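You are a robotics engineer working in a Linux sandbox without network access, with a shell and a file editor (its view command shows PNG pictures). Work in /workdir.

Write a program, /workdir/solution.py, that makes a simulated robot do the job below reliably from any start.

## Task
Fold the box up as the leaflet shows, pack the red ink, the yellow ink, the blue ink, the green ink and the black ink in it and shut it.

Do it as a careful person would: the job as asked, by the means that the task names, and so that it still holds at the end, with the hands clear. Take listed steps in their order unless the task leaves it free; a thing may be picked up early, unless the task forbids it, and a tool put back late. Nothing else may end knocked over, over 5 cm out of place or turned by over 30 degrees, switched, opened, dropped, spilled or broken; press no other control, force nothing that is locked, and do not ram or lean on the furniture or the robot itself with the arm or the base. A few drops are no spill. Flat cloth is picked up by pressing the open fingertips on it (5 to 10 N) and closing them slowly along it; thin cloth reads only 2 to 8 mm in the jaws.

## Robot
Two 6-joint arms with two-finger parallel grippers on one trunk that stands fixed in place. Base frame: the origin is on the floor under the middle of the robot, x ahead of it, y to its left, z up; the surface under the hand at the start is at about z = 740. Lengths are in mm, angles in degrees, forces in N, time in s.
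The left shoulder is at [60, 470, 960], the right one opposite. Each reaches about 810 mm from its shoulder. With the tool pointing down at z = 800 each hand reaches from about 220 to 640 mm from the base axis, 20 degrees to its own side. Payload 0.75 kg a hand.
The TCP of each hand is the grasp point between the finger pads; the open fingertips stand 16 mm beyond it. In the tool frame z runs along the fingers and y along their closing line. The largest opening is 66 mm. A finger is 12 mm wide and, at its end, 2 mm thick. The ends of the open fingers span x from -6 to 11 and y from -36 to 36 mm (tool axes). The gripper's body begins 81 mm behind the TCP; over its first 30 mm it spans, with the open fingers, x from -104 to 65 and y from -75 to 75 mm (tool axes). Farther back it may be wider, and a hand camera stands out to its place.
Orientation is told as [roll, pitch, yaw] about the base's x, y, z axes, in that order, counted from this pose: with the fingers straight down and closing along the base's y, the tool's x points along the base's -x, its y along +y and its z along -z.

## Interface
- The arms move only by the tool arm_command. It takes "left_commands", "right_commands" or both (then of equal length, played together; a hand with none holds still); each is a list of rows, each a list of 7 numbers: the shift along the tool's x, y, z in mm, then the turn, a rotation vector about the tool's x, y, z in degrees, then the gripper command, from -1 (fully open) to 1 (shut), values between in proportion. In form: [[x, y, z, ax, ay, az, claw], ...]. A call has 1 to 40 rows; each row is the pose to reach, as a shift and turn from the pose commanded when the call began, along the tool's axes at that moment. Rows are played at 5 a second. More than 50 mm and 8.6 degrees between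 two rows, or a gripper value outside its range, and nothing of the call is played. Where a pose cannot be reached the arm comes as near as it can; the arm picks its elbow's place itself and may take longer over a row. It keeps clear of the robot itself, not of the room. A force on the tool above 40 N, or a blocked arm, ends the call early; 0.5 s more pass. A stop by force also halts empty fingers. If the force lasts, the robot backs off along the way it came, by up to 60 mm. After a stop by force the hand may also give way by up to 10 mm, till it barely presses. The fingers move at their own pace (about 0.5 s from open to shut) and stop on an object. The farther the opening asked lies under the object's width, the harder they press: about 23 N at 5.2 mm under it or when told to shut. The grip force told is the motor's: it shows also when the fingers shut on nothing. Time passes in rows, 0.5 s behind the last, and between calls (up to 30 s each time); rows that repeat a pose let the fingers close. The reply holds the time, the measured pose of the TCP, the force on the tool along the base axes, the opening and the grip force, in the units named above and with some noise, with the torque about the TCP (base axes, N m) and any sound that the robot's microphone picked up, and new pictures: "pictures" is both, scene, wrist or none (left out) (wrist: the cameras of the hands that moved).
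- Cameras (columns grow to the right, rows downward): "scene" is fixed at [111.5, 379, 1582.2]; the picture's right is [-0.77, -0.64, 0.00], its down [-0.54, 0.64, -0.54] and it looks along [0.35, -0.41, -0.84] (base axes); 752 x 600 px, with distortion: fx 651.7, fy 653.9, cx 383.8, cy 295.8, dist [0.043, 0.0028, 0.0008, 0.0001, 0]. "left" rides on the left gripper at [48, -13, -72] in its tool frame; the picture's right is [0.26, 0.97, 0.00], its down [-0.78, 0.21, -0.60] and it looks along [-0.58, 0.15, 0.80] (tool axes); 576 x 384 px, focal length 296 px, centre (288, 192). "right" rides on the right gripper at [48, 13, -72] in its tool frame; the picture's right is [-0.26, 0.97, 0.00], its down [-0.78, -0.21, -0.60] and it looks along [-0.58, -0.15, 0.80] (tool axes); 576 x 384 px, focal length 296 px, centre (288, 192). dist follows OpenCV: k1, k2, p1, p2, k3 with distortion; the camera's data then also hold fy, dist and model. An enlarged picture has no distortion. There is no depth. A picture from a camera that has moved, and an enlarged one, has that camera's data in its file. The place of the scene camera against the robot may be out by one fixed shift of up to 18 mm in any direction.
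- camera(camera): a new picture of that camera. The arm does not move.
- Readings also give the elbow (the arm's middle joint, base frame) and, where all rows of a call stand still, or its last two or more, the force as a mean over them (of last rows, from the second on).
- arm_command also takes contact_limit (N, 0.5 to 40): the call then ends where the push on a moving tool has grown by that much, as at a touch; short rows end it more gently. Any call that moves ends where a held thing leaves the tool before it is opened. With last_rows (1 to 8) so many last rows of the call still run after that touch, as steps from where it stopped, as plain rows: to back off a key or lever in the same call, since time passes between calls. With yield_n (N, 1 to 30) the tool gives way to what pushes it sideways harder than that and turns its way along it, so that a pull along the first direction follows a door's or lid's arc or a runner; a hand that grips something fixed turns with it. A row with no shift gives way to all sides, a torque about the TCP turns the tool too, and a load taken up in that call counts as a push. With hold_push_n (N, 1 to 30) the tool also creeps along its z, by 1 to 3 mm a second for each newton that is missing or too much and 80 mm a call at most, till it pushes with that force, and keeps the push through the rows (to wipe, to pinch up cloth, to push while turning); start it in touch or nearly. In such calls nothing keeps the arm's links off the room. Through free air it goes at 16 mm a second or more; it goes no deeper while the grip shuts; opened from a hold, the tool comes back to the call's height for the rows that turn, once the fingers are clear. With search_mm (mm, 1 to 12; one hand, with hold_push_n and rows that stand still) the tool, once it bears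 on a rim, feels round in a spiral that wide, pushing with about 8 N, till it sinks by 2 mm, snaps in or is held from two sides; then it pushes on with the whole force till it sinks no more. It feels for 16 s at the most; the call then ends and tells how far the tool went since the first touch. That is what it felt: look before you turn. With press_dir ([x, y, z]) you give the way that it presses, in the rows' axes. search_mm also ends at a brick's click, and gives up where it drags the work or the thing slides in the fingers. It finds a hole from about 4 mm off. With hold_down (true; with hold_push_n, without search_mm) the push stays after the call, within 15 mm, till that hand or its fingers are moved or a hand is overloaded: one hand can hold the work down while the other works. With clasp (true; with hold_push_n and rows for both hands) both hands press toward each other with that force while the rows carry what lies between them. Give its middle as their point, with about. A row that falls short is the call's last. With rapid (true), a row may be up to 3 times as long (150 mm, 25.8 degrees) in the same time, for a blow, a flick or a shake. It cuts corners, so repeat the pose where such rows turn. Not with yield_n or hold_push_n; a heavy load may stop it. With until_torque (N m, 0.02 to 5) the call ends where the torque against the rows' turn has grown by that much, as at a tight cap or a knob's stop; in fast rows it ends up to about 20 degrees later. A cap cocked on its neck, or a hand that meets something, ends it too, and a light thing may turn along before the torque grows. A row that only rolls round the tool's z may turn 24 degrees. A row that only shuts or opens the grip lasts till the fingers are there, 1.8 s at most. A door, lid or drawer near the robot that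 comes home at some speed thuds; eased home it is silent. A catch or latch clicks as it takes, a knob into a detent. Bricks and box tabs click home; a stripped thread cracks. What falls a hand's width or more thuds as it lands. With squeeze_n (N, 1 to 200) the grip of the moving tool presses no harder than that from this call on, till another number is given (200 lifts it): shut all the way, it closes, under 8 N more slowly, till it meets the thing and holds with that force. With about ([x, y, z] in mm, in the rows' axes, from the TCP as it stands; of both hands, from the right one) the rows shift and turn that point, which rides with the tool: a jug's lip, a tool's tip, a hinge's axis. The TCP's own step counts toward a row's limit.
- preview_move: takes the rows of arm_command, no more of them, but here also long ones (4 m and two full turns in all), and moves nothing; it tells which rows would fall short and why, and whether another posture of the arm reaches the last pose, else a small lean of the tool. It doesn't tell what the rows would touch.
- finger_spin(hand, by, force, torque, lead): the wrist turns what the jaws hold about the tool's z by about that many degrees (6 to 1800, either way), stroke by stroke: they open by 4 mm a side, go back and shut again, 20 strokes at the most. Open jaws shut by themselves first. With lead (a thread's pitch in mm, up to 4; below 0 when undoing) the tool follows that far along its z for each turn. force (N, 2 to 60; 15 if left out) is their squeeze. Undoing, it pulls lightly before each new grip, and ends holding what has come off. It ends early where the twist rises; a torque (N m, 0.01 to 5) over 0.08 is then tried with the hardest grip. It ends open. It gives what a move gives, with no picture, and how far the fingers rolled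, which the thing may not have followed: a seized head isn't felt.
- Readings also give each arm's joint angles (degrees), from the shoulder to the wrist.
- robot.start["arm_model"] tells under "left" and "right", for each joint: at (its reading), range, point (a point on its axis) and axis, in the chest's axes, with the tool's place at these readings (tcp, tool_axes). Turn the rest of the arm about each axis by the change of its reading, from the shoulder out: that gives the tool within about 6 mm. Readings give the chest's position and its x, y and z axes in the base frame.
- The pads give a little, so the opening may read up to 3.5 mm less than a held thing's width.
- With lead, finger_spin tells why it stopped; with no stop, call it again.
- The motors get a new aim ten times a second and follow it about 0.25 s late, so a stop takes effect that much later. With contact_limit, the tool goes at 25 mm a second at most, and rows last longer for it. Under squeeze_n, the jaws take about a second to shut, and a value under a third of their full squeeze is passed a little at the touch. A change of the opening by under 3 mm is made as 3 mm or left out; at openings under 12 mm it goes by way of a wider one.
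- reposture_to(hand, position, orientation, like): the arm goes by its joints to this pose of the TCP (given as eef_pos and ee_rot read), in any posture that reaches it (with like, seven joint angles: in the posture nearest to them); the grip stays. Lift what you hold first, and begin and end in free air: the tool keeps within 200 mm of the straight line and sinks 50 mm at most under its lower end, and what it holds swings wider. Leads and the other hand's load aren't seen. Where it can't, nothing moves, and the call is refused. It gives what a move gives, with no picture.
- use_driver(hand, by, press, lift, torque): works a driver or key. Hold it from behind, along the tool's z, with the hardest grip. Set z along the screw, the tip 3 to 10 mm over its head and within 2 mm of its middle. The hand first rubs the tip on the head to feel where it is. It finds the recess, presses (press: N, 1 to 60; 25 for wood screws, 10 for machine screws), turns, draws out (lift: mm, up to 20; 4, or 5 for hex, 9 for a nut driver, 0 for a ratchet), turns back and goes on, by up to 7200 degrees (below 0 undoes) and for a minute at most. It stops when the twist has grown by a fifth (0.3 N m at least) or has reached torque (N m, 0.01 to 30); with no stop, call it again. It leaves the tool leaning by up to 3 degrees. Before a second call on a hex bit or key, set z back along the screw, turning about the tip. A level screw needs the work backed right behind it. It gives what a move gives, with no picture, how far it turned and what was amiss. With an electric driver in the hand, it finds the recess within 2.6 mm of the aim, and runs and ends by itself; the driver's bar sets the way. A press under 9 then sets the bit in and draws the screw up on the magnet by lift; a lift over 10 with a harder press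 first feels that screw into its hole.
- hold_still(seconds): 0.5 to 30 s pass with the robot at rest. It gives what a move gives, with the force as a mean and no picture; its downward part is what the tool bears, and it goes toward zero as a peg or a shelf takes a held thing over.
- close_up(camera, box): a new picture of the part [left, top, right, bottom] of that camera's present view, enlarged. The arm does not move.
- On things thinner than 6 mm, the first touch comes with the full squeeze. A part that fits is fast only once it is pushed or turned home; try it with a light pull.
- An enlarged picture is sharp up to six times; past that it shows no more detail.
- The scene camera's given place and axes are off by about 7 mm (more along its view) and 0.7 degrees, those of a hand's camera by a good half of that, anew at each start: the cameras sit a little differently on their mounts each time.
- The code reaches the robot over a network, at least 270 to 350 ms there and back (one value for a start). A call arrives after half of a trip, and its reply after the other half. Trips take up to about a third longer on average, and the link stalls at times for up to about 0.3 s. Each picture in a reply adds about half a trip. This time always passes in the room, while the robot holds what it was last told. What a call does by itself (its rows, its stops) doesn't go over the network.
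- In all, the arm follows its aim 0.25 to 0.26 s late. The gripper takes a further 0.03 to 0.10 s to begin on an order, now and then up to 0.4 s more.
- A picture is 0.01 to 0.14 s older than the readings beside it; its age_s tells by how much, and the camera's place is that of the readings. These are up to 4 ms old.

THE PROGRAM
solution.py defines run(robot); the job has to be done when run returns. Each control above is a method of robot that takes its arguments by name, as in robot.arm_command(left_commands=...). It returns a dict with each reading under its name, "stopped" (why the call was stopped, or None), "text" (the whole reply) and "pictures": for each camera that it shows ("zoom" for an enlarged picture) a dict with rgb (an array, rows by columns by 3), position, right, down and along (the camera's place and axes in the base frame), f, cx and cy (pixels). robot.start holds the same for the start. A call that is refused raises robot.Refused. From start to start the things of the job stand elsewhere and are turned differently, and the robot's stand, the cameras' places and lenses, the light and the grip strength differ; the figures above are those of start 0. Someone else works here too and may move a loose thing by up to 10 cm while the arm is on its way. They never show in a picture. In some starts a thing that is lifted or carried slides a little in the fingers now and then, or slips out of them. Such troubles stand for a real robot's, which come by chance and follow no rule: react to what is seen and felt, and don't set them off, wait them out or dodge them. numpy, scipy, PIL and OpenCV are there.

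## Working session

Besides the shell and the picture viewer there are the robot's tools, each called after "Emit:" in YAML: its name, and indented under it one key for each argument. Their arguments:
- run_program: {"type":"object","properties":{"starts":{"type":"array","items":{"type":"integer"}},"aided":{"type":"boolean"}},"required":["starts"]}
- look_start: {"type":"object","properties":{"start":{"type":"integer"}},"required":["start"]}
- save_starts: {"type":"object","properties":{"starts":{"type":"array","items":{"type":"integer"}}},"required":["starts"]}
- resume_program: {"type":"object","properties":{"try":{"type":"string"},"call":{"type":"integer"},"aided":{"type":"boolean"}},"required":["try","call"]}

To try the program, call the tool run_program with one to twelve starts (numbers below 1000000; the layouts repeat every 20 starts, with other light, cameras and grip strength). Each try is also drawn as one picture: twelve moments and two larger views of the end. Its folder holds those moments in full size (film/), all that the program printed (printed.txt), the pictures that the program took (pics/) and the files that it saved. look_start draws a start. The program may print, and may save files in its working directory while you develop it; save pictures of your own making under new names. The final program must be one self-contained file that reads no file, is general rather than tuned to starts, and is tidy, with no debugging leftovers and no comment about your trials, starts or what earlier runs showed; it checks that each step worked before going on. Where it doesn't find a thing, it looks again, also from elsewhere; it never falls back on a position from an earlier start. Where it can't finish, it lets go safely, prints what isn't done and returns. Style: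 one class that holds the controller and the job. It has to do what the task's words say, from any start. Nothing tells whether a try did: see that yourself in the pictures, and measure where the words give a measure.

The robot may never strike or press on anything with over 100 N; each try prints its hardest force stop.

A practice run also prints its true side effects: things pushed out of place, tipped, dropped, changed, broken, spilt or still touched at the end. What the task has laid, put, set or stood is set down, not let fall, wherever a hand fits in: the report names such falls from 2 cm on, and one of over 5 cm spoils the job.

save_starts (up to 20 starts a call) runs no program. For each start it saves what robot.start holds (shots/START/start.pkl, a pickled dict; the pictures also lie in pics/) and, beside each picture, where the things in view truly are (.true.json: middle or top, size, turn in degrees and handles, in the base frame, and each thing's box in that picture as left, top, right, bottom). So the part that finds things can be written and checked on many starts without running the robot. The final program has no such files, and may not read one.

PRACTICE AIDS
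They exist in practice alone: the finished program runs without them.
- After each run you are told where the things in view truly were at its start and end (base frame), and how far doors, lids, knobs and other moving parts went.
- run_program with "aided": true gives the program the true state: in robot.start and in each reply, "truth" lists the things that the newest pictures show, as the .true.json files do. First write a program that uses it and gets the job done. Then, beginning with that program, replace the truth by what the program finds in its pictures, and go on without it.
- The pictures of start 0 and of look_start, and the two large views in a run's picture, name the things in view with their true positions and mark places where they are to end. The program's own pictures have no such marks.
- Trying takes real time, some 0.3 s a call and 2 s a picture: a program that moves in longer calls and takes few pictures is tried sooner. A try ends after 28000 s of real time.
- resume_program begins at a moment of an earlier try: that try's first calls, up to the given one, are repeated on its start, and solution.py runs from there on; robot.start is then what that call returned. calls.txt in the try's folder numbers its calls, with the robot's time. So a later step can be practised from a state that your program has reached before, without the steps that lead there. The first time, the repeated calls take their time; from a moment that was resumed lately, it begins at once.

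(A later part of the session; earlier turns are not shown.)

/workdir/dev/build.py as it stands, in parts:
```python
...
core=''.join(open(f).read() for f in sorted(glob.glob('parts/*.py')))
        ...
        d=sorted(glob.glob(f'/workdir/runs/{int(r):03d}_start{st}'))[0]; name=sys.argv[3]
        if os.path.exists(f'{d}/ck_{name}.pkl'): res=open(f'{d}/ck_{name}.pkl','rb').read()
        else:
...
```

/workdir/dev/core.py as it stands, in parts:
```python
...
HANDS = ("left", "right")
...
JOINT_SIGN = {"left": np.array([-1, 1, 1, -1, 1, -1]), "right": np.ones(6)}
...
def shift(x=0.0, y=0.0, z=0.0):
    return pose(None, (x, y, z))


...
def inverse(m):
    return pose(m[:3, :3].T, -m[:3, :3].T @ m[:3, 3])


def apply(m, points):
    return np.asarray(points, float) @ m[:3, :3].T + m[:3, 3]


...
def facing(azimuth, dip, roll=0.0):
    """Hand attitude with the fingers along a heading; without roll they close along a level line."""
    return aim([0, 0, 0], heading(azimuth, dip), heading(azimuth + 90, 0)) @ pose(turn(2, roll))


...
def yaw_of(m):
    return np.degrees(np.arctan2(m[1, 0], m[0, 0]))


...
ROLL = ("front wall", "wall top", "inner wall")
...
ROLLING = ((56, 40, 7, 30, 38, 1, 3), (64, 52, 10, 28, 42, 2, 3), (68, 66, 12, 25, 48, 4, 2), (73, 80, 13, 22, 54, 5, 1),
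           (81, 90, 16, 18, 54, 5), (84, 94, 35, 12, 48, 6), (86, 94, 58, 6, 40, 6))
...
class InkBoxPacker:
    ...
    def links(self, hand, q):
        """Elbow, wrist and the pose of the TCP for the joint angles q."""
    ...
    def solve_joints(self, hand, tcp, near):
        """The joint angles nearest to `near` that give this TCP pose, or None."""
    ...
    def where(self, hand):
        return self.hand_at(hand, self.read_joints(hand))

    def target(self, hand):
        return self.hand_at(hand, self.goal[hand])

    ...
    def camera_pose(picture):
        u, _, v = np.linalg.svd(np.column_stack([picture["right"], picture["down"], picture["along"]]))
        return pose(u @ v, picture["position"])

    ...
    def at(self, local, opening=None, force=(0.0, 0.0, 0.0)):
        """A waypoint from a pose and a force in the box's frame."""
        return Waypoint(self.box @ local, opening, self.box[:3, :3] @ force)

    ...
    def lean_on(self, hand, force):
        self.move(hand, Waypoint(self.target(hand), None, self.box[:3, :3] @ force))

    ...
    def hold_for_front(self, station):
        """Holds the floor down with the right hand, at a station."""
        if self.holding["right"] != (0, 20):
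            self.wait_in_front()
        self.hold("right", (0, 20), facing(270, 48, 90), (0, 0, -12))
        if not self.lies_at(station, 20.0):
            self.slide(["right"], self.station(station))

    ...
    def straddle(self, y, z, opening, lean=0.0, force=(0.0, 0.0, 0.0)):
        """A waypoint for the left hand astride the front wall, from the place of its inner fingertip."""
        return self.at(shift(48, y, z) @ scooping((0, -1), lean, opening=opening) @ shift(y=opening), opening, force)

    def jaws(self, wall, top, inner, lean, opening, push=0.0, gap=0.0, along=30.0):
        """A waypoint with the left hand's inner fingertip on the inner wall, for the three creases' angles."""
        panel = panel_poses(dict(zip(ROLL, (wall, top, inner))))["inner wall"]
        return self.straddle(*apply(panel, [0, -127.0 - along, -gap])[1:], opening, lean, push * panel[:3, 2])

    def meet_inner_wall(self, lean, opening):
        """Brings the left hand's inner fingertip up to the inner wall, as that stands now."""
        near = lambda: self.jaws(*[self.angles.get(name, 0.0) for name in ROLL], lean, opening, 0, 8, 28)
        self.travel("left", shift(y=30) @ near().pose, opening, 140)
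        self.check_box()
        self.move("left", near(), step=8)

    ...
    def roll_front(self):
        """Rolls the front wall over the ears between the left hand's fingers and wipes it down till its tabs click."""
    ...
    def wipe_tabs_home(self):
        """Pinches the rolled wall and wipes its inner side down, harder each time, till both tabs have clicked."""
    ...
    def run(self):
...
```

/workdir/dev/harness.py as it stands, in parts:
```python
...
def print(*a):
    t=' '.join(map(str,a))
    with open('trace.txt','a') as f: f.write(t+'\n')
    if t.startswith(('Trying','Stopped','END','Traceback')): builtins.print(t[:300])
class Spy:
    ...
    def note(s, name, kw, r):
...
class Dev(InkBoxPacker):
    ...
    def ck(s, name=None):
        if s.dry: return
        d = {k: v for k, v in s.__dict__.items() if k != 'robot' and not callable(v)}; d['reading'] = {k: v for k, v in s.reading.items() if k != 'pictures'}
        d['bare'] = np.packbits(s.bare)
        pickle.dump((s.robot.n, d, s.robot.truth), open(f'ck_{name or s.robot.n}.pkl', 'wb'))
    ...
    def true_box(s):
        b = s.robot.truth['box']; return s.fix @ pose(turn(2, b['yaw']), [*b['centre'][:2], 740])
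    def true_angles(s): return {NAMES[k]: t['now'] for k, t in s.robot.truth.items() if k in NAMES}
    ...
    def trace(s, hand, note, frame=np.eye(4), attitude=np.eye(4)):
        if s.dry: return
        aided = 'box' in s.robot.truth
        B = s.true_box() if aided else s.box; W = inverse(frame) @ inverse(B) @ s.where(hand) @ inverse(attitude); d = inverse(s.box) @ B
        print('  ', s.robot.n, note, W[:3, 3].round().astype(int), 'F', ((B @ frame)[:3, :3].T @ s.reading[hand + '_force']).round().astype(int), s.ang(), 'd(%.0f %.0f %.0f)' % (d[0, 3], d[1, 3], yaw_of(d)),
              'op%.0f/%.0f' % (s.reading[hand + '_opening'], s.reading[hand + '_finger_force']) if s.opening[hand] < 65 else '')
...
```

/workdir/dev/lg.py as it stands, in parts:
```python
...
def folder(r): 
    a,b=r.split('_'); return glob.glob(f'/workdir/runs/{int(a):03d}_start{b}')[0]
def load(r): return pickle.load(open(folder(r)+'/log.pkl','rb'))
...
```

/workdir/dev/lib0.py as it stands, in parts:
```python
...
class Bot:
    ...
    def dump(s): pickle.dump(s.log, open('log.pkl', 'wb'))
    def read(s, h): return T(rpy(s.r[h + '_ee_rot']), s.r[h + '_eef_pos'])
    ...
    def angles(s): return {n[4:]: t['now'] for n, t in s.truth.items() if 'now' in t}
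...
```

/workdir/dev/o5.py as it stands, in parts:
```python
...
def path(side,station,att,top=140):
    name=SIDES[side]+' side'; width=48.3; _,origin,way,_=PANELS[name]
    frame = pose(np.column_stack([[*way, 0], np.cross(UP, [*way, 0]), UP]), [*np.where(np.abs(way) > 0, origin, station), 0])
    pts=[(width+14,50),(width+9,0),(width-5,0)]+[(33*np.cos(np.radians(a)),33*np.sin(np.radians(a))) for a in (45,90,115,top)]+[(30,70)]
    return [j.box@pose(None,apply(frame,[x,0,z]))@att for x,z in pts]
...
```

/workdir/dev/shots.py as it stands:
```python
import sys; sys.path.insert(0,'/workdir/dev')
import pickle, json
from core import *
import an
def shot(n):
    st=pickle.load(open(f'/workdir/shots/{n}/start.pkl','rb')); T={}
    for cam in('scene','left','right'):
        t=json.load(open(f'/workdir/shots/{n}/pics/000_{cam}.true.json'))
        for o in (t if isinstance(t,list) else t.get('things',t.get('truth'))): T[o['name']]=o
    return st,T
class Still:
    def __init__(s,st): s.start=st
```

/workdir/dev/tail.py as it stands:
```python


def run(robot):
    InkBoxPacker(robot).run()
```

```bash
cd /workdir/dev; cat > replay.py <<'EOF'
"""replay.py RUN_START NPICS : replays a final-build run's pictures offline through the dev build; writes checkpoints to replay_RUN/"""
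import sys,os,glob,json,pickle; sys.path.insert(0,'/workdir/dev')
import shots, lg
from core import *
from PIL import Image
d=lg.folder(sys.argv[1]); st=pickle.load(open(f"/workdir/shots/{sys.argv[1].split('_')[1]}/start.pkl",'rb')); st.pop('truth',None)
calls=[l.split() for l in open(d+'/calls.txt')]; piccalls=[int(c[0]) for c in calls if c[3] in('camera','close_up')]
P=[f for f in sorted(glob.glob(d+'/pics/*.png')) if '/000_' not in f]; assert len(P)==len(piccalls),(len(P),len(piccalls))
out='/workdir/dev/replay_'+sys.argv[1]; os.makedirs(out,exist_ok=True); os.chdir(out); open('trace.txt','w')
ns={'__name__':'sol','RESUME':None}; exec(open('/workdir/dev/core.py').read()+open('/workdir/dev/harness.py').read(),ns); Dev=ns['Dev']
class Fake:
    class Refused(Exception): pass
    start=st; k=0
    def reading(s,tcps={}):
        r={'text':'','stopped':None,'time_s':float(calls[piccalls[max(s.k-1,0)]-1][1]),'pictures':{}}
        for h in HANDS:
            q=j.goal[h]; T=j.links(h,q)[2]
            if h in tcps: T=tcps[h]; q=j.solve_joints(h,T,q)
            r[h+'_eef_pos']=T[:3,3].tolist(); r[h+'_ee_rot']=Rotation.from_matrix(T[:3,:3]@np.diag([-1.,1,-1])).as_euler('xyz',degrees=True).tolist()
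            r[h+'_joint angles']=np.insert(q*JOINT_SIGN[h],2,0).tolist(); r[h+'_opening']=41. if j.holding[h]=='wall' else float(j.opening[h]); r[h+'_force']=[0,0,0]; r[h+'_finger_force']=0
        return r
    def arm_command(s,**k): return s.reading()
    hold_still=reposture_to=arm_command
    def pic(s,name):
        f=P[s.k]
        if not f.endswith(name+'.png') or piccalls[s.k]>int(sys.argv[2]): print('end at',f,name); raise KeyboardInterrupt
        spy.n=piccalls[s.k]-1; s.k+=1; p=json.load(open(f[:-3]+'json')); p['rgb']=np.array(Image.open(f).convert('RGB'))
        r=s.reading({name:j.camera_pose(p)@inverse(mount0[name])} if name in HANDS else {}); r['pictures']={name:p}; return r
    def camera(s,camera): return s.pic(camera)
    def close_up(s,camera,box): return s.pic('zoom')
spy=ns['Spy'](Fake()); j=Dev(spy); spy.job=j; j._tr=0; mount0=dict(j.mount)
lb=Dev.log_box
def log_box(s,*a): lb(s,*a); ns['print']('      ',{ns['SHORT'][k]:round(v) for k,v in a[1].items()})
Dev.log_box=log_box
pb=Dev.place_box
def place_box(s,b): pb(s,b); s.ck()
Dev.place_box=place_box
try: j.run()
except KeyboardInterrupt: pass
pickle.dump((spy.log,spy.fits),open('log.pkl','wb'))
EOF
python build.py dev; time python replay.py 64_200 660; tail -75 replay_64_200/trace.txt | cut -c1-170
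```

```text
Stopped: could not roll the front wall in till it clicks. Not done: roll the front wall in till it clicks; raise the back wall; fold the near wing in; fold the far wing in; fold the flap; pack the red ink; pack the yellow ink; pack the blue ink; pack the green ink; pack the black ink; shut the lid.
       {'fw': 2, 'wt': 6, 'iw': 3, 'ns': 83, 'nfe': 84, 'nbe': 88, 'fs': 81, 'ffe': 85, 'fbe': 91}
== 396 t765 raise the front wall
   403 see q0.90 (348 -189 180) 
       {'fw': 2, 'wt': 5, 'iw': 3, 'ns': 83, 'nfe': 86, 'nbe': 88, 'fs': 81, 'ffe': 85, 'fbe': 91}
   404 down [111   0   0] F [0 0 0]  d(0 0 -0) 
   405 in [101   0   0] F [0 0 0]  d(0 0 -0) 
   406 pried [83  0 56] F [0 0 0]  d(0 0 -0) 
   408 popped [110   0   1] F [0 0 0]  d(0 0 -0) 
   409 under [97  0  1] F [0 0 0]  d(0 0 -0) 
   410 top [ 3  0 87] F [0 0 0]  d(0 0 -0) 
   416 see q0.89 (348 -189 180) fw:44
       {'fw': 44, 'wt': 9, 'iw': 5, 'ns': 83, 'nfe': 87, 'nbe': 89, 'fs': 81, 'ffe': 85, 'fbe': 91}
== 416 t808 crease the front wall's top
   428 see q0.85 (341 -101 180) 
       {'fw': 41, 'wt': 8, 'iw': 5, 'ns': 83, 'nfe': 86, 'nbe': 89, 'fs': 80, 'ffe': 85, 'fbe': 87}
   436 see q0.92 (340 -100 180) 
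       {'fw': 44, 'wt': 10, 'iw': 6, 'ns': 83, 'nfe': 86, 'nbe': 89, 'fs': 80, 'ffe': 85, 'fbe': 84}
   438 bent [ 48 -88  61] F [0 0 0]  d(0 0 0) op16/0
   443 see q0.91 (341 -99 180) wt:29
       {'fw': 43, 'wt': 29, 'iw': 4, 'ns': 82, 'nfe': 85, 'nbe': 89, 'fs': 80, 'ffe': 85, 'fbe': 84}
== 445 t862 roll the front wall in till it clicks
   454 see q0.86 (341 -99 180) 
       {'fw': 42, 'wt': 30, 'iw': 5, 'ns': 83, 'nfe': 86, 'nbe': 89, 'fs': 80, 'ffe': 85, 'fbe': 86}
   463 see q0.88 (340 -99 180) 
       {'fw': 47, 'wt': 30, 'iw': 4, 'ns': 83, 'nfe': 87, 'nbe': 89, 'fs': 79, 'ffe': 86, 'fbe': 91}
   465 rolled [ 48 -70  22] F [0 0 0]  d(0 0 -0) op40/0
   469 pinched [ 48 -65   7] F [0 0 0]  d(0 0 -0) op41/0
   479 see q0.79 (340 -115 182) fw:74 wt:27 iw:7
       {'fw': 74, 'wt': 27, 'iw': 7, 'ns': 82, 'nfe': 86, 'nbe': 87, 'fs': 80, 'ffe': 87, 'fbe': 90}
== 479 t924 roll the front wall in till it clicks
   486 see q0.85 (340 -114 182) 
       {'fw': 54, 'wt': 74, 'iw': 10, 'ns': 82, 'nfe': 83, 'nbe': 88, 'fs': 82, 'ffe': 91, 'fbe': 88}
   495 see q0.89 (340 -114 182) 
       {'fw': 51, 'wt': 72, 'iw': 9, 'ns': 82, 'nfe': 86, 'nbe': 87, 'fs': 81, 'ffe': 91, 'fbe': 88}
   497 rolled [ 48 -70  22] F [0 0 0]  d(0 0 0) op40/0
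   501 pinched [ 48 -65   7] F [0 0 0]  d(0 0 0) op41/0
   511 see q0.86 (342 -125 184) fw:50 wt:78 iw:12
       {'fw': 50, 'wt': 78, 'iw': 12, 'ns': 81, 'nfe': 87, 'nbe': 86, 'fs': 83, 'ffe': 92, 'fbe': 88}
== 511 t978 roll the front wall in till it clicks
   518 see q0.86 (342 -126 184) 
       {'fw': 54, 'wt': 76, 'iw': 10, 'ns': 82, 'nfe': 89, 'nbe': 88, 'fs': 82, 'ffe': 91, 'fbe': 89}
   529 see q0.88 (340 -101 184) 
       {'fw': 50, 'wt': 74, 'iw': 10, 'ns': 81, 'nfe': 92, 'nbe': 86, 'fs': 81, 'ffe': 91, 'fbe': 89}
   531 rolled [ 48 -70  22] F [0 0 0]  d(0 0 -0) op40/0
   535 pinched [ 48 -65   7] F [0 0 0]  d(0 0 -0) op41/0
   545 see q0.92 (337 -93 184) fw:50 wt:79 iw:14
       {'fw': 50, 'wt': 79, 'iw': 14, 'ns': 82, 'nfe': 95, 'nbe': 86, 'fs': 82, 'ffe': 94, 'fbe': 88}
== 545 t1037 roll the front wall in till it clicks
   552 see q0.88 (336 -94 183) 
       {'fw': 56, 'wt': 76, 'iw': 14, 'ns': 81, 'nfe': 97, 'nbe': 87, 'fs': 82, 'ffe': 94, 'fbe': 88}
   561 see q0.88 (336 -94 184) 
       {'fw': 52, 'wt': 74, 'iw': 13, 'ns': 82, 'nfe': 99, 'nbe': 86, 'fs': 81, 'ffe': 94, 'fbe': 88}
   563 rolled [ 48 -70  22] F [0 0 0]  d(0 0 0) op40/0
   567 pinched [ 48 -65   7] F [0 0 0]  d(0 0 0) op41/0
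   577 see q0.84 (332 -90 184) fw:50 wt:77 iw:16
       {'fw': 50, 'wt': 77, 'iw': 16, 'ns': 81, 'nfe': 97, 'nbe': 87, 'fs': 82, 'ffe': 94, 'fbe': 88}
== 577 t1091 roll the front wall in till it clicks
   584 see q0.80 (331 -90 184) 
       {'fw': 57, 'wt': 75, 'iw': 15, 'ns': 81, 'nfe': 99, 'nbe': 87, 'fs': 82, 'ffe': 94, 'fbe': 88}
   593 see q0.77 (331 -91 184) 
       {'fw': 53, 'wt': 73, 'iw': 15, 'ns': 81, 'nfe': 99, 'nbe': 86, 'fs': 81, 'ffe': 94, 'fbe': 88}
   595 rolled [ 48 -70  22] F [0 0 0]  d(0 0 -0) op40/0
   599 pinched [ 48 -65   7] F [0 0 0]  d(0 0 -0) op41/0
   609 see q0.81 (328 -84 184) fw:50 wt:77 iw:16
       {'fw': 50, 'wt': 77, 'iw': 16, 'ns': 82, 'nfe': 100, 'nbe': 87, 'fs': 82, 'ffe': 94, 'fbe': 88}
== 609 t1144 roll the front wall in till it clicks
   616 see q0.78 (328 -84 183) 
       {'fw': 57, 'wt': 75, 'iw': 14, 'ns': 82, 'nfe': 99, 'nbe': 87, 'fs': 82, 'ffe': 93, 'fbe': 88}
   626 see q0.73 (329 -84 183) 
       {'fw': 52, 'wt': 70, 'iw': 28, 'ns': 81, 'nfe': 95, 'nbe': 84, 'fs': 82, 'ffe': 92, 'fbe': 80}
   628 rolled [ 48 -70  22] F [0 0 0]  d(0 0 0) op40/0
   632 pinched [ 48 -65   7] F [0 0 0]  d(0 0 0) op41/0
   642 see q0.78 (329 -94 185) fw:50 wt:58 iw:39
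       {'fw': 50, 'wt': 58, 'iw': 39, 'ns': 81, 'nfe': 99, 'nbe': 86, 'fs': 85, 'ffe': 95, 'fbe': 85}
Stopped: could not roll the front wall in till it clicks. Not done: roll the front wall in till it clicks; raise the back wall; fold the near wing in; fold the far wing i
real	1m0.661s
user	0m51.893s
sys	0m1.527s
```

```bash
cd /workdir/dev; python - <<'EOF'
s=open('build.py').read()
s=s.replace("""        if os.path.exists(f'{d}/ck_{name}.pkl'):""","""        if os.path.exists(f'replay_{sys.argv[2]}/ck_{name}.pkl'): res=open(f'replay_{sys.argv[2]}/ck_{name}.pkl','rb').read()
        elif os.path.exists(f'{d}/ck_{name}.pkl'):""")
open('build.py','w').write(s)
EOF
cat > x_roll.py <<'EOF'
def both(s, note):
    s.trace('left', note); s.trace('right', '   R')
def experiment(s):
    play = Dev.play
    def traced(plans, **k):
        try: return play(s, plans, **k)
        finally:
            if s.holding['right']:
                s.note(s.robot.camera(camera='scene')) if False else None
                s.trace(list(plans)[0], list(plans)[0][0])
    s.play = traced
    s.roll_front()
    s.roll_front()
EOF
python build.py x_roll.py 64_200 445; grep -n "truth" /workdir/dev/harness.py | head -3
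```

```text
resume 064_start200 call 445
16:        s._r = robot; s.start = robot.start; s.Refused = robot.Refused; s.n = n0; s.log = []; s.fits = []; s.truth = {}; s.tag = ''; s.job = None; s.shown = {}; s.npic = 0
19:        for t in r.get('truth', []) or []: s.truth[t['name']] = dict(t, n=s.n)
40:        pickle.dump((s.robot.n, d, s.robot.truth), open(f'ck_{name or s.robot.n}.pkl', 'wb'))
```

Emit:
resume_program:
  try: "064_start200"
  call: 445
  aided: true

```text
start 200: the program ran to its end; ended at 929 s after 35 calls; force stops 0; side effects: inkbox front is still touched; inkbox roll is still touched; inkbox inner is still touched; picture: runs/066_start200/film.png
truly, at the start (base frame, mm): box middle [421.0, -100.0, 741.0], turned 155.0 degrees; red ink middle [296.0, 247.0, 750.0], turned -162.0 degrees; box inside top [421.0, -102.0, 743.0], turned 155.0 degrees; yellow ink middle [378.0, 156.0, 750.0], turned 130.0 degrees; blue ink middle [463.0, 159.0, 750.0], turned -46.0 degrees; green ink middle [456.0, 235.0, 750.0], turned 123.0 degrees; black ink middle [619.0, 200.0, 750.0], turned -156.0 degrees; box right side middle [317.0, -50.0, 741.0], turned to 0.0 degrees (shut 90.0, open 0.0); box right front ear middle [359.0, 37.0, 741.0], turned to -0.0 degrees (shut 90.0, open 0.0); box right back ear middle [276.0, -137.0, 741.0], turned to 0.0 degrees (shut 90.0, open 0.0); box front wall middle [463.0, -14.0, 741.0], turned to -0.0 degrees (shut 90.0, open 0.0); box back wall middle [380.0, -187.0, 741.0], turned to -0.0 degrees (shut 90.0, open 0.0); box wall top middle [474.0, 11.0, 741.0], turned to -0.0 degrees (shut 90.0, open 0.0); box inner wall middle [486.0, 35.0, 741.0], turned to -0.0 degrees (shut 90.0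, open 0.0); box left side middle [526.0, -150.0, 741.0], turned to 0.0 degrees (shut 90.0, open 0.0); box right lid wing middle [245.0, -226.0, 741.0], turned to 0.0 degrees (shut 90.0, open 0.0)
truly, at the end (base frame, mm): box middle [345.0, -89.0, 809.0], turned -179.0 degrees; red ink middle [296.0, 247.0, 750.0], turned -162.0 degrees; box inside top [345.0, -91.0, 810.0], turned -179.0 degrees; yellow ink middle [378.0, 156.0, 750.0], turned 130.0 degrees; blue ink middle [463.0, 159.0, 750.0], turned -46.0 degrees; green ink middle [456.0, 235.0, 750.0], turned 123.0 degrees; black ink middle [619.0, 200.0, 750.0], turned -156.0 degrees; box right front ear middle [278.0, -36.0, 865.0], turned to 79.9 degrees (shut 90.0, open 0.0); box inner wall middle [344.0, -30.0, 890.0], turned to 88.8 degrees (shut 90.0, open 0.0); box front wall middle [344.0, -15.0, 862.0], turned to 41.5 degrees (shut 90.0, open 0.0); box wall top middle [343.0, -6.0, 888.0], turned to 27.0 degrees (shut 90.0, open 0.0); box left back ear middle [414.0, -162.0, 804.0], turned to 88.4 degrees (shut 90.0, open 0.0); box right side middle [250.0, -101.0, 831.0], turned to 82.8 degrees (shut 90.0, open 0.0); box back wall middle [346.0, -177.0, 773.0], turned to 13.5 degrees (shut 90.0, open 0.0); box right back ear middle [278.0, -164.0, 804.0], turned to 89.1 degrees (shut 90.0, open 0.0); box left front ear middle [410.0, -35.0, 866.0], turned to 82.4 degrees (shut 90.0, open 0.0)
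truly, parts that move: box right side turns from 90 (shut) to 0 (open) degrees: 0 at the start, 0 to 140.1 on the way, 82.8 at the end; box right front ear turns from 90 (shut) to 0 (open) degrees: -0 at the start, -11.7 to 143.3 on the way, 79.9 at the end; box right back ear turns from 90 (shut) to 0 (open) degrees: 0 at the start, -11.7 to 152.3 on the way, 89.1 at the end; box front wall turns from 90 (shut) to 0 (open) degrees: -0 at the start, -0.1 to 89.2 on the way, 41.5 at the end; box back wall turns from 90 (shut) to 0 (open) degrees: -0 at the start, -0.7 to 28.1 on the way, 13.5 at the end; box wall top turns from 90 (shut) to 0 (open) degrees: -0 at the start, -0.3 to 70.5 on the way, 27 at the end; box inner wall turns from 90 (shut) to 0 (open) degrees: -0 at the start, -0 to 114.4 on the way, 88.8 at the end; box left side turns from 90 (shut) to 0 (open) degrees: 0 at the start, 0 to 136.6 on the way, 81.6 at the end
Traceback (most recent call last):
  File "solution.py", line 1881, in run
    try: experiment(job)
         ~~~~~~~~~~^^^^^
  File "solution.py", line 1903, in experiment
    s.roll_front()
    ~~~~~~~~~~~~^^
  File "solution.py", line 1310, in roll_front
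    self.find_box(*ROLL[:1 if self.clicks e
END t924 480
```

```bash
cd /workdir/runs; cat $(ls -d 065*)/trace.txt | cut -c1-150
```

```text
ls: cannot access '065*': No such file or directory
cat: /trace.txt: No such file or directory
```

```bash
cd /workdir/runs; cat 066_start200/trace.txt | cut -c1-150; cd ../dev; python lg.py 66_200 455 480
```

```text
   446 l [   3 -194  148] F [-8  8 -4] fw=43 wt=27 ffe=86 nfe=85 iw=6 fs=81 ns=82 fbe=89 nbe=89 d(-7 -5 1) 
   447 r [  7 -62  21] F [-3 -5 -6]  d(-7 -5 1) op0/18
   448 r [  8 -61 120] F [ 0  1 -7]  d(-7 -5 1) op0/17
   454 VISION q0.84 (341 -99 180)  e(7 5 -1)  | 
   455 r [ 6 27 24] F [4 4 5]  d(-7 -5 1) op0/17
   456 r [ 5 27  4] F [ 3  4 20]  d(-7 -5 1) op0/17
   457 r [ 5 27  4] F [ 4  4 21]  d(-7 -5 1) op0/17
   458 r [ 5 27  4] F [ 0  4 22]  d(-7 -5 1) op0/17
   459 l [  51 -167  139] F [-8  8 -3]  d(-7 -5 1) op38/0
   460 l [  49 -164   57] F [-2  2  4]  d(-7 -5 1) op38/0
   463 VISION q0.87 (340 -99 181)  e(8 5 -0)  | 
   464 l [  54 -138   53] F [ 5 -8  2]  d(-8 -5 0) op38/0
   465 l [ 53 -68  22] F [ 5 -9  7] fw=88 wt=70 ffe=89 nfe=89 iw=87 fs=88 ns=88 d(-8 -5 0) op41/1
   465 rolled [ 53 -68  22] F [ 5 -9  7]  d(-8 -5 0) op41/1
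   466 r [ 4 81  5] F [-3 -2 10] wt=63 iw=81 d(-8 -20 -2) op0/18
   467 l [ 51 -53   4] F [-1 -4 -5] wt=45 iw=105 d(-8 -17 -1) op30/20
   468 r [ 4 81  5] F [1 4 1]  d(-7 -16 0) op0/17
   469 pinched [ 52 -53   5] F [ 0  0 -5] wt=40 iw=112 d(-7 -14 0) op29/21
   470 l [ 52 -54   5] F [-1 -1 -6]  d(-7 -13 0) op28/20
   471 l [ 53 -48   9] F [ 1 -4 -1] fw=82 iw=83 d(-8 -15 0) op43/2
   472 l [ 52 -48  15] F [ 0  1 -1]  d(-6 -17 0) op44/3
   473 l [ 53 -53 110] F [ -1   3 -10] fw=26 wt=31 ffe=79 nfe=77 iw=91 ns=84 bw=28 lid=8 d(-5 -14 0) op45/10
   474 r [ 3 78 20] F [-6 -4 -6] fw=35 wt=28 bw=21 d(-4 -15 0) op0/17
   475 r [  4  75 118] F [ 0  1 -5] fw=42 ffe=82 nfe=80 fs=82 bw=15 d(-5 -12 0) op0/17
   480 VISION q0.37 (342 -83 180) fw:93 wt:92 iw:4 e(3 -6 -1) fw+52 wt+65 nfe-79 iw-85 fs-38 bw-14 |  tilt 26
Traceback (most recent call last):
  File "solution.py", line 1881, in run
    try: experiment(job)
         ~~~~~~~~~~^^^^^
  File "solution.py", line 1903, in experiment
    s.roll_front()
    ~~~~~~~~~~~~^^
  File "solution.py", line 1310, in roll_front
    self.find_box(*ROLL[:1 if self.clicks else 3])
    ~~~~~~~~~~~~~^^^^^^^^^^^^^^^^^^^^^^^^^^^^^^^^^
  File "solution.py", line 899, in find_box
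    raise GiveUp("the box is not seen well enough")
<run_path>.GiveUp: the box is not seen well enough

END t924 480
455 arm_ | [ -1 -202 150] aim[ -0 -200 150] F[-4 4 -3] op66/0 | [-1 22 24] aim[-0 20 25] F[4 4 5] op0/17
456 arm_ | [ -1 -202 150] aim[ -0 -200 150] F[-4 4 -3] op66/0 | [-2 22 4] aim[-0 20 5] F[ 3 4 20] op0/17
457 arm_ | [ -1 -202 150] aim[ -0 -200 150] F[-3 5 -3] op66/0 | [-2 22 4] aim[-0 20 5] F[ 4 4 21] op0/17
458 arm_ | [ -1 -202 150] aim[ -0 -200 150] F[-3 4 -4] op66/0 | [-2 22 4] aim[-0 20 5] F[ 0 4 22] op0/17
459 arm_ | [ 46 -172 140] aim[ 48 -172 140] F[-8 7 -3] op38/0 | [-2 22 4] aim[-0 20 5] F[-0 4 23] op0/17
460 arm_ | [ 44 -169  57] aim[ 48 -172  56] F[-2 2 4] op38/0 | [-2 22 4] aim[-0 20 5] F[ 1 4 23] op0/17
461 hold | [ 45 -169  55] aim[ 48 -172  56] F[-1 1 3] op38/0 | [-2 22 4] aim[-0 20 5] F[-0 4 23] op0/17
464 arm_ | [ 47 -142  54] aim[ 48 -142  56] F[ 6 -8 2] op38/0 | [-3 22 4] aim[-1 21 5] F[ 0 4 23] op0/17
465 arm_ | [ 46 -73 22] aim[ 48 -70 22] F[ 5 -9 7] op41/1 | [-3 22 4] aim[-1 21 5] F[ 1 3 22] op0/17
466 arm_ | [ 46 -75 17] aim[ 48 -70 22] F[ 3 -6 4] op40/1 | [-2 61 5] aim[ 0 62 5] F[-3 -2 10] op0/18
467 arm_ | [ 43 -71  4] aim[ 48 -65  7] F[-1 -4 -5] op30/20 | [-4 63 4] aim[ 0 62 5] F[-1 3 17] op0/18
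468 arm_ | [ 44 -69  4] aim[ 48 -65  7] F[-1 -2 -5] op30/19 | [-4 65 5] aim[ 0 62 5] F[1 4 1] op0/17
469 hold | [ 45 -67  5] aim[ 48 -65  7] F[-0 0 -5] op29/21 | [-4 65 6] aim[ 0 62 5] F[0 2 0] op0/17
470 arm_ | [ 45 -66  5] aim[ 48 -65  7] F[-1 -1 -6] op28/20 | [-4 64 6] aim[ 0 62 5] F[ 0 1 -1] op0/17
471 arm_ | [ 45 -63  9] aim[ 48 -65  7] F[ 1 -4 -1] op43/2 | [-4 64 6] aim[ 0 62 5] F[ 1 0 -2] op0/18
472 arm_ | [ 47 -64 15] aim[ 48 -65 20] F[-0 1 -1] op44/3 | [-4 63 6] aim[ 0 62 5] F[-0 -1 -2] op0/17
473 arm_ | [ 49 -67 110] aim[ 48 -65 120] F[ -1  3 -10] op45/10 | [-4 60 10] aim[ 0 62 5] F[ 0 -2 2] op0/18
474 arm_ | [ 49 -66 115] aim[ 48 -65 120] F[-0 1 -7] op45/11 | [-2 63 20] aim[-0 62 20] F[-6 -5 -6] op0/17
475 arm_ | [ 49 -65 117] aim[ 48 -65 120] F[-2 5 -4] op45/11 | [ -2 63 118] aim[ -0 62 120] F[ 0 1 -5] op0/17
476 hold | [ 49 -65 118] aim[ 48 -65 120] F[-0 1 -5] op45/11 | [ -2 63 119] aim[ -0 62 120] F[-1 -0 -6] op0/18
```

```bash
cd /workdir/dev; cat > x_common.py <<'EOF'
def fine(s, cut=True):
    s.fix = shift(*(s.box[:3, 3] - s.true_box()[:3, 3]))
    def line(note):
        B = s.true_box(); A = s.true_angles(); d = inverse(s.box) @ B; W = inverse(B) @ s.where('left'); o = s.reading['left_opening']
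        tips = [apply(W, [0, k * o / 2, 0])[1:] for k in (1, -1)]; tips.sort(key=lambda t: -t[0]); R = (inverse(B) @ s.where('right'))[:3, 3]
        print('  ', s.robot.n, note, 'in', tips[0].round().astype(int), 'out', tips[1].round().astype(int), 'F', (B[:3, :3].T @ s.reading['left_force'])[1:].round().astype(int), 'op%.0f/%.0f' % (o, s.reading['left_finger_force']),
              '| %.0f %.0f %.0f |' % tuple(A.get(n, -1) for n in ROLL), 'sides %.0f %.0f ears %.0f %.0f' % tuple(A.get(n, -1) for n in ('near side', 'far side', 'near front ear', 'far front ear')),
              'd(%.0f %.0f %.0f)' % (d[0, 3], d[1, 3], yaw_of(d)), 'tilt', s.robot.truth['box']['tilt'], 'R', R[1:].round().astype(int), round((B[:3, :3].T @ s.reading['right_force'])[2]))
    def move(hand, *w, **k):
        low = s.holding['right'] and (hand == 'right' or s.target('left')[2, 3] < 740 + 75)
        for part in ([(p,) for p in w] if cut and low and hand == 'left' else [w]):
            try: Dev.move(s, hand, *part, **k)
            finally:
                if low: line(hand[0])
    s.move = move; s.line = line; s.trace = lambda *a, **k: None
EOF
cat x_common.py > x_roll.py; cat >> x_roll.py <<'EOF'
def experiment(s):
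    fine(s)
    s.hold_for_front("roll")
    s.lean_on("right", (0, -4, -18))
    way = [w for w in ROLLING if sum(w[:3]) > sum(s.angles.get(name, 0.0) for name in ROLL) + 8 or w[0] > 82]
    s.meet_inner_wall(*way[0][3:5])
    for w in way:
        s.move("left", s.jaws(*w), step=6); s.robot.camera(camera='left')
EOF
python build.py x_roll.py 64_200 445
```

```text
resume 064_start200 call 445
```

Emit:
resume_program:
  try: "064_start200"
  call: 445
  aided: true

```text
start 200: the program ran to its end; ended at 914 s after 33 calls; force stops 0; side effects: inkbox is still touched; inkbox inner is still touched; picture: runs/067_start200/film.png
truly, at the start (base frame, mm): box middle [421.0, -100.0, 741.0], turned 155.0 degrees; red ink middle [296.0, 247.0, 750.0], turned -162.0 degrees; box inside top [421.0, -102.0, 743.0], turned 155.0 degrees; yellow ink middle [378.0, 156.0, 750.0], turned 130.0 degrees; blue ink middle [463.0, 159.0, 750.0], turned -46.0 degrees; green ink middle [456.0, 235.0, 750.0], turned 123.0 degrees; black ink middle [619.0, 200.0, 750.0], turned -156.0 degrees; box right side middle [317.0, -50.0, 741.0], turned to 0.0 degrees (shut 90.0, open 0.0); box right front ear middle [359.0, 37.0, 741.0], turned to -0.0 degrees (shut 90.0, open 0.0); box right back ear middle [276.0, -137.0, 741.0], turned to 0.0 degrees (shut 90.0, open 0.0); box front wall middle [463.0, -14.0, 741.0], turned to -0.0 degrees (shut 90.0, open 0.0); box back wall middle [380.0, -187.0, 741.0], turned to -0.0 degrees (shut 90.0, open 0.0); box wall top middle [474.0, 11.0, 741.0], turned to -0.0 degrees (shut 90.0, open 0.0); box inner wall middle [486.0, 35.0, 741.0], turned to -0.0 degrees (shut 90.0, open 0.0); box left side middle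 [526.0, -150.0, 741.0], turned to 0.0 degrees (shut 90.0, open 0.0); box right lid wing middle [245.0, -226.0, 741.0], turned to 0.0 degrees (shut 90.0, open 0.0)
truly, at the end (base frame, mm): box middle [348.0, -94.0, 741.0], turned -179.0 degrees; box inside top [348.0, -95.0, 743.0], turned -179.0 degrees; yellow ink middle [378.0, 156.0, 750.0], turned 130.0 degrees; blue ink middle [463.0, 159.0, 750.0], turned -46.0 degrees; green ink middle [456.0, 235.0, 750.0], turned 123.0 degrees; black ink middle [619.0, 200.0, 750.0], turned -156.0 degrees; box right front ear middle [285.0, -26.0, 766.0], turned to 89.5 degrees (shut 90.0, open 0.0); box front wall middle [347.0, -21.0, 766.0], turned to 88.7 degrees (shut 90.0, open 0.0); box wall top middle [347.0, -24.0, 789.0], turned to 96.9 degrees (shut 90.0, open 0.0); box inner wall middle [347.0, -37.0, 767.0], turned to 61.9 degrees (shut 90.0, open 0.0); box back wall middle [349.0, -189.0, 741.0], turned to 0.1 degrees (shut 90.0, open 0.0); box left back ear middle [414.0, -162.0, 765.0], turned to 88.6 degrees (shut 90.0, open 0.0); box right back ear middle [285.0, -163.0, 765.0], turned to 89.4 degrees (shut 90.0, open 0.0); box right side middle [257.0, -95.0, 766.0], turned to 90.0 degrees (shut 90.0, open 0.0); box left side middle [440.0, -92.0, 766.0], turned to 90.0 degrees (shut 90.0, open 0.0); box left front ear middle [410.0, -24.0, 766.0], turned to 89.5 degrees (shut 90.0, open 0.0)
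truly, parts that move: box right side turns from 90 (shut) to 0 (open) degrees: 0 at the start, 0 to 90 on the way, 90 at the end; box right front ear turns from 90 (shut) to 0 (open) degrees: -0 at the start, -0 to 97.1 on the way, 89.5 at the end; box right back ear turns from 90 (shut) to 0 (open) degrees: 0 at the start, 0 to 89.4 on the way, 89.4 at the end; box front wall turns from 90 (shut) to 0 (open) degrees: -0 at the start, -0 to 91.3 on the way, 88.7 at the end; box back wall turns from 90 (shut) to 0 (open) degrees: -0 at the start, -0 to 0.1 on the way, 0.1 at the end; box wall top turns from 90 (shut) to 0 (open) degrees: -0 at the start, -0 to 96.9 on the way, 96.9 at the end; box inner wall turns from 90 (shut) to 0 (open) degrees: -0 at the start, -0 to 61.9 on the way, 61.9 at the end; box left side turns from 90 (shut) to 0 (open) degrees: 0 at the start, 0 to 90 on the way, 90 at the end
END t913 478
```

```bash
cd /workdir/runs; cat $(ls -d 0* | tail -1)/trace.txt | cut -c1-150
```

```text
   447 r in [-200  149] out [-201  149] F [ 8 -3] op66/0 | 43 27 6 | sides 82 81 ears 85 86 d(0 0 1) tilt 0 R [-67  21] -6
   448 r in [-200  149] out [-201  149] F [ 7 -3] op66/0 | 43 27 6 | sides 82 81 ears 85 86 d(0 0 1) tilt 0 R [-66 120] -7
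   454 see q0.83 (341 -100 180)  e(-0 0 -1)  | fw=43 wt=27 ffe=86 nfe=85 iw=6 fs=81 ns=82 fbe=89 nbe=89
   455 r in [-201  150] out [-202  149] F [ 4 -3] op66/0 | 43 27 6 | sides 82 81 ears 85 86 d(0 -0 1) tilt 0 R [22 25] 4
   456 r in [-201  150] out [-202  150] F [ 4 -3] op66/0 | 43 27 6 | sides 82 81 ears 85 86 d(0 -0 1) tilt 0 R [22  4] 20
   457 r in [-201  150] out [-202  150] F [ 5 -3] op66/0 | 43 27 6 | sides 82 81 ears 85 86 d(0 -0 1) tilt 0 R [22  4] 21
   458 r in [-201  150] out [-202  150] F [ 4 -4] op66/0 | 43 27 6 | sides 82 81 ears 85 86 d(0 -0 1) tilt 0 R [22  4] 22
   463 see q0.86 (340 -99 181)  e(1 -0 -0)  | 
   464 l in [-127   63] out [-160   44] F [-8  2] op38/0 | 43 27 6 | sides 82 81 ears 85 86 d(-1 0 0) tilt 0 R [22  4] 22
   465 l in [-98  76] out [-131   58] F [-10   2] op38/0 | 61 28 6 | sides 82 81 ears 85 86 d(-1 0 0) tilt 0 R [22  4] 23
   467 l in [-78  76] out [-114   57] F [-11   2] op41/0 | 74 33 7 | sides 82 81 ears 86 86 d(-1 0 0) tilt 0 R [22  4] 22
   469 l in [-62  71] out [-107   50] F [-11   5] op49/0 | 83 42 10 | sides 82 81 ears 88 88 d(-1 0 0) tilt 0 R [22  4] 24
   471 l in [-51  63] out [-100   43] F [-9  8] op53/2 | 90 51 14 | sides 82 81 ears 97 97 d(-1 0 0) tilt 0 R [22  4] 22
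   473 l in [-43  53] out [-95  36] F [-13  14] op55/0 | 91 47 49 | sides 83 83 ears 97 97 d(-1 0 0) tilt 0 R [22  4] 23
   475 l in [-47  30] out [-95  21] F [-10   6] op48/2 | 88 88 52 | sides 89 89 ears 89 89 d(-1 0 0) tilt 0 R [22  4] 22
   477 l in [-54  22] out [-95  18] F [-9  4] op41/2 | 89 96 62 | sides 90 90 ears 90 90 d(-1 0 0) tilt 0 R [22  4] 22
END t913 478
```

```bash
cd /workdir; ./cmp 63 'roll the front' 'pinch|wiped|heard|stopp' 130 | head -70; for v in dev/parts_v*; do echo $v; grep -A2 "^PINCHING" $v/05_blank.py; done; ls dev | tr '\n' ' '
```

```text
101: 414 pinched [ 48 -67  10] F [-3  4 -4] iw=109 wt=70 ffe=90 d(-0 3 -0) op10/22
101: ! 415 ['heard: click, click']
101: 416 wiped 10 [ 48 -68   6] F [-4 16 17] iw=100 wt=80 d(1 2 -0) op8/16
103: 491 pinched [ 44 -70  10] F [-7 12 -5] wt=72 iw=108 ffe=90 d(1 7 1) op9/9
103: 493 wiped 10 [ 43 -71   3] F [-4 12 16] wt=77 iw=103 d(4 2 1) op9/10
103: 495 wiped 16 [ 43 -71   3] F [ 4 -4 18]  d(4 2 1) op9/9
103: 497 wiped 22 [ 43 -71   3] F [ 2  0 26]  d(4 2 1) op9/10
103: 501 pinched [ 43 -71  17] F [-3  7  0]  d(4 5 1) op9/14
103: ! 502 ['heard: click, click']
103: 503 wiped 10 [ 42 -70   7] F [-2  9 16] wt=81 iw=100 d(5 4 1) op8/14
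105: 547 pinched [ 46 -68  11] F [-4  8 -3] wt=70 iw=105 ffe=90 d(0 6 1) op12/20
105: ! 548 ['heard: click, click']
105: 549 wiped 10 [ 46 -71   6] F [ 3 -3 14] wt=81 iw=100 d(2 3 -0) op9/16
109: 507 pinched [ 47 -68   8] F [-2  4 -4] wt=72 iw=108 ffe=90 d(-0 6 -0) op8/17
109: ! 509 ['heard: click, click']
109: 509 wiped 10 [ 46 -70   6] F [-5 16 18] wt=80 iw=100 d(1 5 -0) op8/18
110: 429 pinched [ 47 -68  11] F [-1  0 -3] wt=72 iw=108 ffe=90 d(-1 6 -0) op9/12
110: ! 430 ['heard: click, click']
110: 431 wiped 10 [ 48 -68   6] F [-3 12 16] wt=81 iw=100 d(0 4 -1) op9/12
114: 434 pinched [ 49 -69  11] F [-5  8 -4] wt=71 iw=109 ffe=90 d(-2 6 0) op9/13
114: ! 435 ['heard: click, click']
114: 436 wiped 10 [ 48 -70   6] F [-4 14 17] wt=80 iw=100 d(-1 3 0) op9/12
118: 432 pinched [ 47 -72  11] F [ 0 -2 -4] iw=108 wt=72 ffe=90 d(-2 7 1) op8/19
118: ! 434 ['heard: click, click']
118: 434 wiped 10 [ 47 -72   9] F [-5 13 19] iw=100 wt=80 d(-1 5 -0) op8/19
119: 528 pinched [ 45 -68  11] F [-3  6 -4] wt=72 iw=108 ffe=90 d(1 4 1) op9/10
119: ! 529 ['heard: click, click']
119: 530 wiped 10 [ 47 -68   3] F [-3 12 15] wt=81 iw=100 d(1 1 -0) op9/10
124: 414 pinched [ 47 -54   8] F [-3  7 -6] ns=87 fw=83 wt=36 iw=91 d(-1 -10 -1) op41/27
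124: ! 444 ['stopped in row 8 (left hand): the force on the tool passed its limit at 40 N (the readings are from after the ']
124: 449 pinched [ 50 -66  26] F [  5 -14   6] fw=89 wt=76 iw=94 ffe=90 d(-2 4 -2) op13/27
124: 451 wiped 10 [ 49 -65  25] F [-1  8 36] wt=72 iw=98 d(-2 4 -2) op12/26
124: 453 wiped 16 [ 49 -66  25] F [ 6 -9 38]  d(-2 4 -2) op12/26
124: ! 454 ['stopped in row 1 (left hand): the force on the tool passed its limit at 40 N (the readings are from after the ']
124: 459 pinched [ 51 -67  22] F [  4 -14   4] iw=101 d(-3 3 -2) op12/24
124: 461 wiped 10 [ 50 -67  19] F [-1  5 29] wt=69 iw=105 d(-3 3 -2) op12/22
124: 463 wiped 16 [ 50 -68  15] F [ 0  1 29] wt=75 d(-3 3 -2) op8/33
124: 465 wiped 22 [ 51 -68  15] F [-1  6 34] wt=80 iw=100 d(-4 3 -2) op8/33
124: ! 466 ['heard: click, click']
132: 459 pinched [ 48 -68  14] F [-3  8 -3] wt=72 iw=108 ffe=90 d(-0 8 -0) op8/20
132: ! 461 ['heard: click, click']
132: 461 wiped 10 [ 49 -68  10] F [-6 16 21] wt=80 iw=100 d(0 5 -0) op8/20
133: 449 pinched [ 45 -70   8] F [-2  5 -5] ffe=90 wt=71 iw=109 d(2 5 1) op8/26
133: 451 wiped 10 [ 44 -70   7] F [-7 17 17] wt=74 iw=106 d(3 3 1) op8/25
133: 453 wiped 16 [ 44 -70   7] F [ 2  0 20] wt=77 iw=103 d(3 3 1) op8/26
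133: ! 455 ['heard: click, click']
133: 455 wiped 22 [ 44 -70   6] F [ 1  1 28] wt=80 iw=100 d(3 2 1) op8/25
136: 492 pinched [ 47 -68   7] F [-2  4 -5] iw=108 wt=72 ffe=90 d(-1 4 0) op9/14
136: ! 494 ['heard: click, click']
136: 494 wiped 10 [ 47 -69   5] F [-5 16 16] iw=100 wt=80 d(-1 3 0) op9/14
dev/parts_v1
dev/parts_v2
PINCHING = ((-44, 21, 40, 3, (0, -2, 0)), (-39, 14, 40, 0, (0, 2, -3)), (-39, 7, 40, 0, (0, 0, -1)), (-48, 7, 30, 0, (0, -3, 0)),
            (-56, 7, 19, 0, (0, -2, 0)), (-64, 7, 2))
# The pots' places in the box.
dev/parts_v3
PINCHING = ((-44, 21, 40, 3, (0, -2, 0)), (-39, 14, 40, 0, (0, 2, -3)), (-39, 7, 40, 0, (0, 0, -1)), (-48, 7, 30, 0, (0, -3, 0)),
            (-56, 7, 19, 0, (0, -2, 0)), (-64, 7, 2))
# The pots' places in the box.
dev/parts_v4
PINCHING = ((-44, 21, 40, 3, (0, -2, 0)), (-39, 14, 40, 0, (0, 2, -3)), (-39, 7, 40, 0, (0, 0, -1)), (-48, 7, 30, 0, (0, -3, 0)),
            (-56, 7, 19, 0, (0, -2, 0)), (-64, 7, 2))
# The pots' places in the box.
dev/parts_v5
PINCHING = ((-44, 21, 40, 3, (0, -2, 0)), (-39, 14, 40, 0, (0, 2, -3)), (-39, 7, 40, 0, (0, 0, -1)), (-48, 7, 30, 0, (0, -3, 0)),
            (-56, 7, 19, 0, (0, -2, 0)), (-64, 7, 2))
# The pots' places in the box.
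dev/parts_v6
PINCHING = ((-44, 21, 40, 3, (0, -2, 0)), (-39, 14, 40, 0, (0, 2, -3)), (-39, 7, 40, 0, (0, 0, -1)), (-48, 7, 30, 0, (0, -3, 0)),
            (-56, 7, 19, 0, (0, -2, 0)), (-64, 7, 2))
# The pots' places in the box.
dev/parts_v7
PINCHING = ((-44, 21, 40, 3, (0, -2, 0)), (-39, 14, 40, 0, (0, 2, -3)), (-39, 7, 40, 0, (0, 0, -1)), (-48, 7, 30, 0, (0, -3, 0)),
            (-56, 7, 19, 0, (0, -2, 0)), (-64, 7, 2))
# The pots' places in the box.
dev/parts_v8
PINCHING = ((-44, 21, 40, 3, (0, -2, 0)), (-39, 14, 40, 0, (0, 2, -3)), (-39, 7, 40, 0, (0, 0, -1)), (-48, 7, 30, 0, (0, -3, 0)),
            (-56, 7, 19, 0, (0, -2, 0)), (-64, 7, 2))
# The pots' places in the box.
dev/parts_v9
PINCHING = ((-44, 21, 40, 3, (0, -2, 0)), (-39, 14, 40, 0, (0, 2, -3)), (-39, 7, 40, 0, (0, 0, -1)), (-48, 7, 30, 0, (0, -3, 0)),
            (-56, 7, 19, 0, (0, -2, 0)), (-64, 7, 2))
# The pots' places in the box.
an.py build.py con.py core.py dall data11.py dry.py e1.py e2.py e3.py ed.py geom.py harness.py harness_v1.py lg.py lib0.py model.py o1.py o2.py o3.py o4.py o5.py opt.py parts parts_v1 parts_v2 parts_v3 parts_v4 parts_v5 parts_v6 parts_v7 parts_v8 parts_v9 replay.py replay_64_200 rolls.py sag.py sag2.py sag3.py sag4.py sag5.py shots.py t1.py t2.py t3.py t4.py t5.py t6.py t_cal.py t_cal2.py t_cal3.py t_cal4.py t_ink.py t_ink2.py t_reach.py t_track.py tail.py top.py tr.py x1.py x2.py x3.py x4.py x5.py x6.py x7.py x8.py x9.py x_common.py x_roll.py xe.py xl.py xlid.py xs.py 
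```

```bash
cd /workdir/dev; cat x_common.py > x_roll.py; cat >> x_roll.py <<'EOF'
PINCHING = ((-44, 21, 32, 3, (0, -2, 0)), (-39, 14, 37, 0, (0, 2, -3)), (-39, 7, 37, 0, (0, 0, -1)), (-48, 7, 28, 0, (0, -3, 0)),
            (-56, 7, 19, 0, (0, -2, 0)), (-64, 7, 2))
def roll(s, back):
    s.hold_for_front("roll")
    s.lean_on("right", (0, -4, -18))
    way = [w for w in ROLLING if sum(w[:3]) > sum(s.angles.get(name, 0.0) for name in ROLL) + 8 or w[0] > 82]
    s.meet_inner_wall(*way[0][3:5])
    s.move("left", *[s.jaws(*w) for w in way], step=6)
    if back: s.move("left", s.straddle(-51, 22, 25, 3, (0, -4, -3)), step=4)
    attitude, s.holding["right"] = facing(275, 48, 90), (0, 62)
    s.move("right", s.target("right"), *[s.at(shift(0, y, z) @ attitude) for y, z in ((40, 15), (62, 12), (62, 5))],
              s.at(shift(0, 62, 5) @ attitude, None, (0, 0, -9)), step=10)
    s.wipe_tabs_home()
def experiment(s):
    fine(s, False)
    roll(s, True)
EOF
python build.py x_roll.py 64_200 445
```

```text
resume 064_start200 call 445
```

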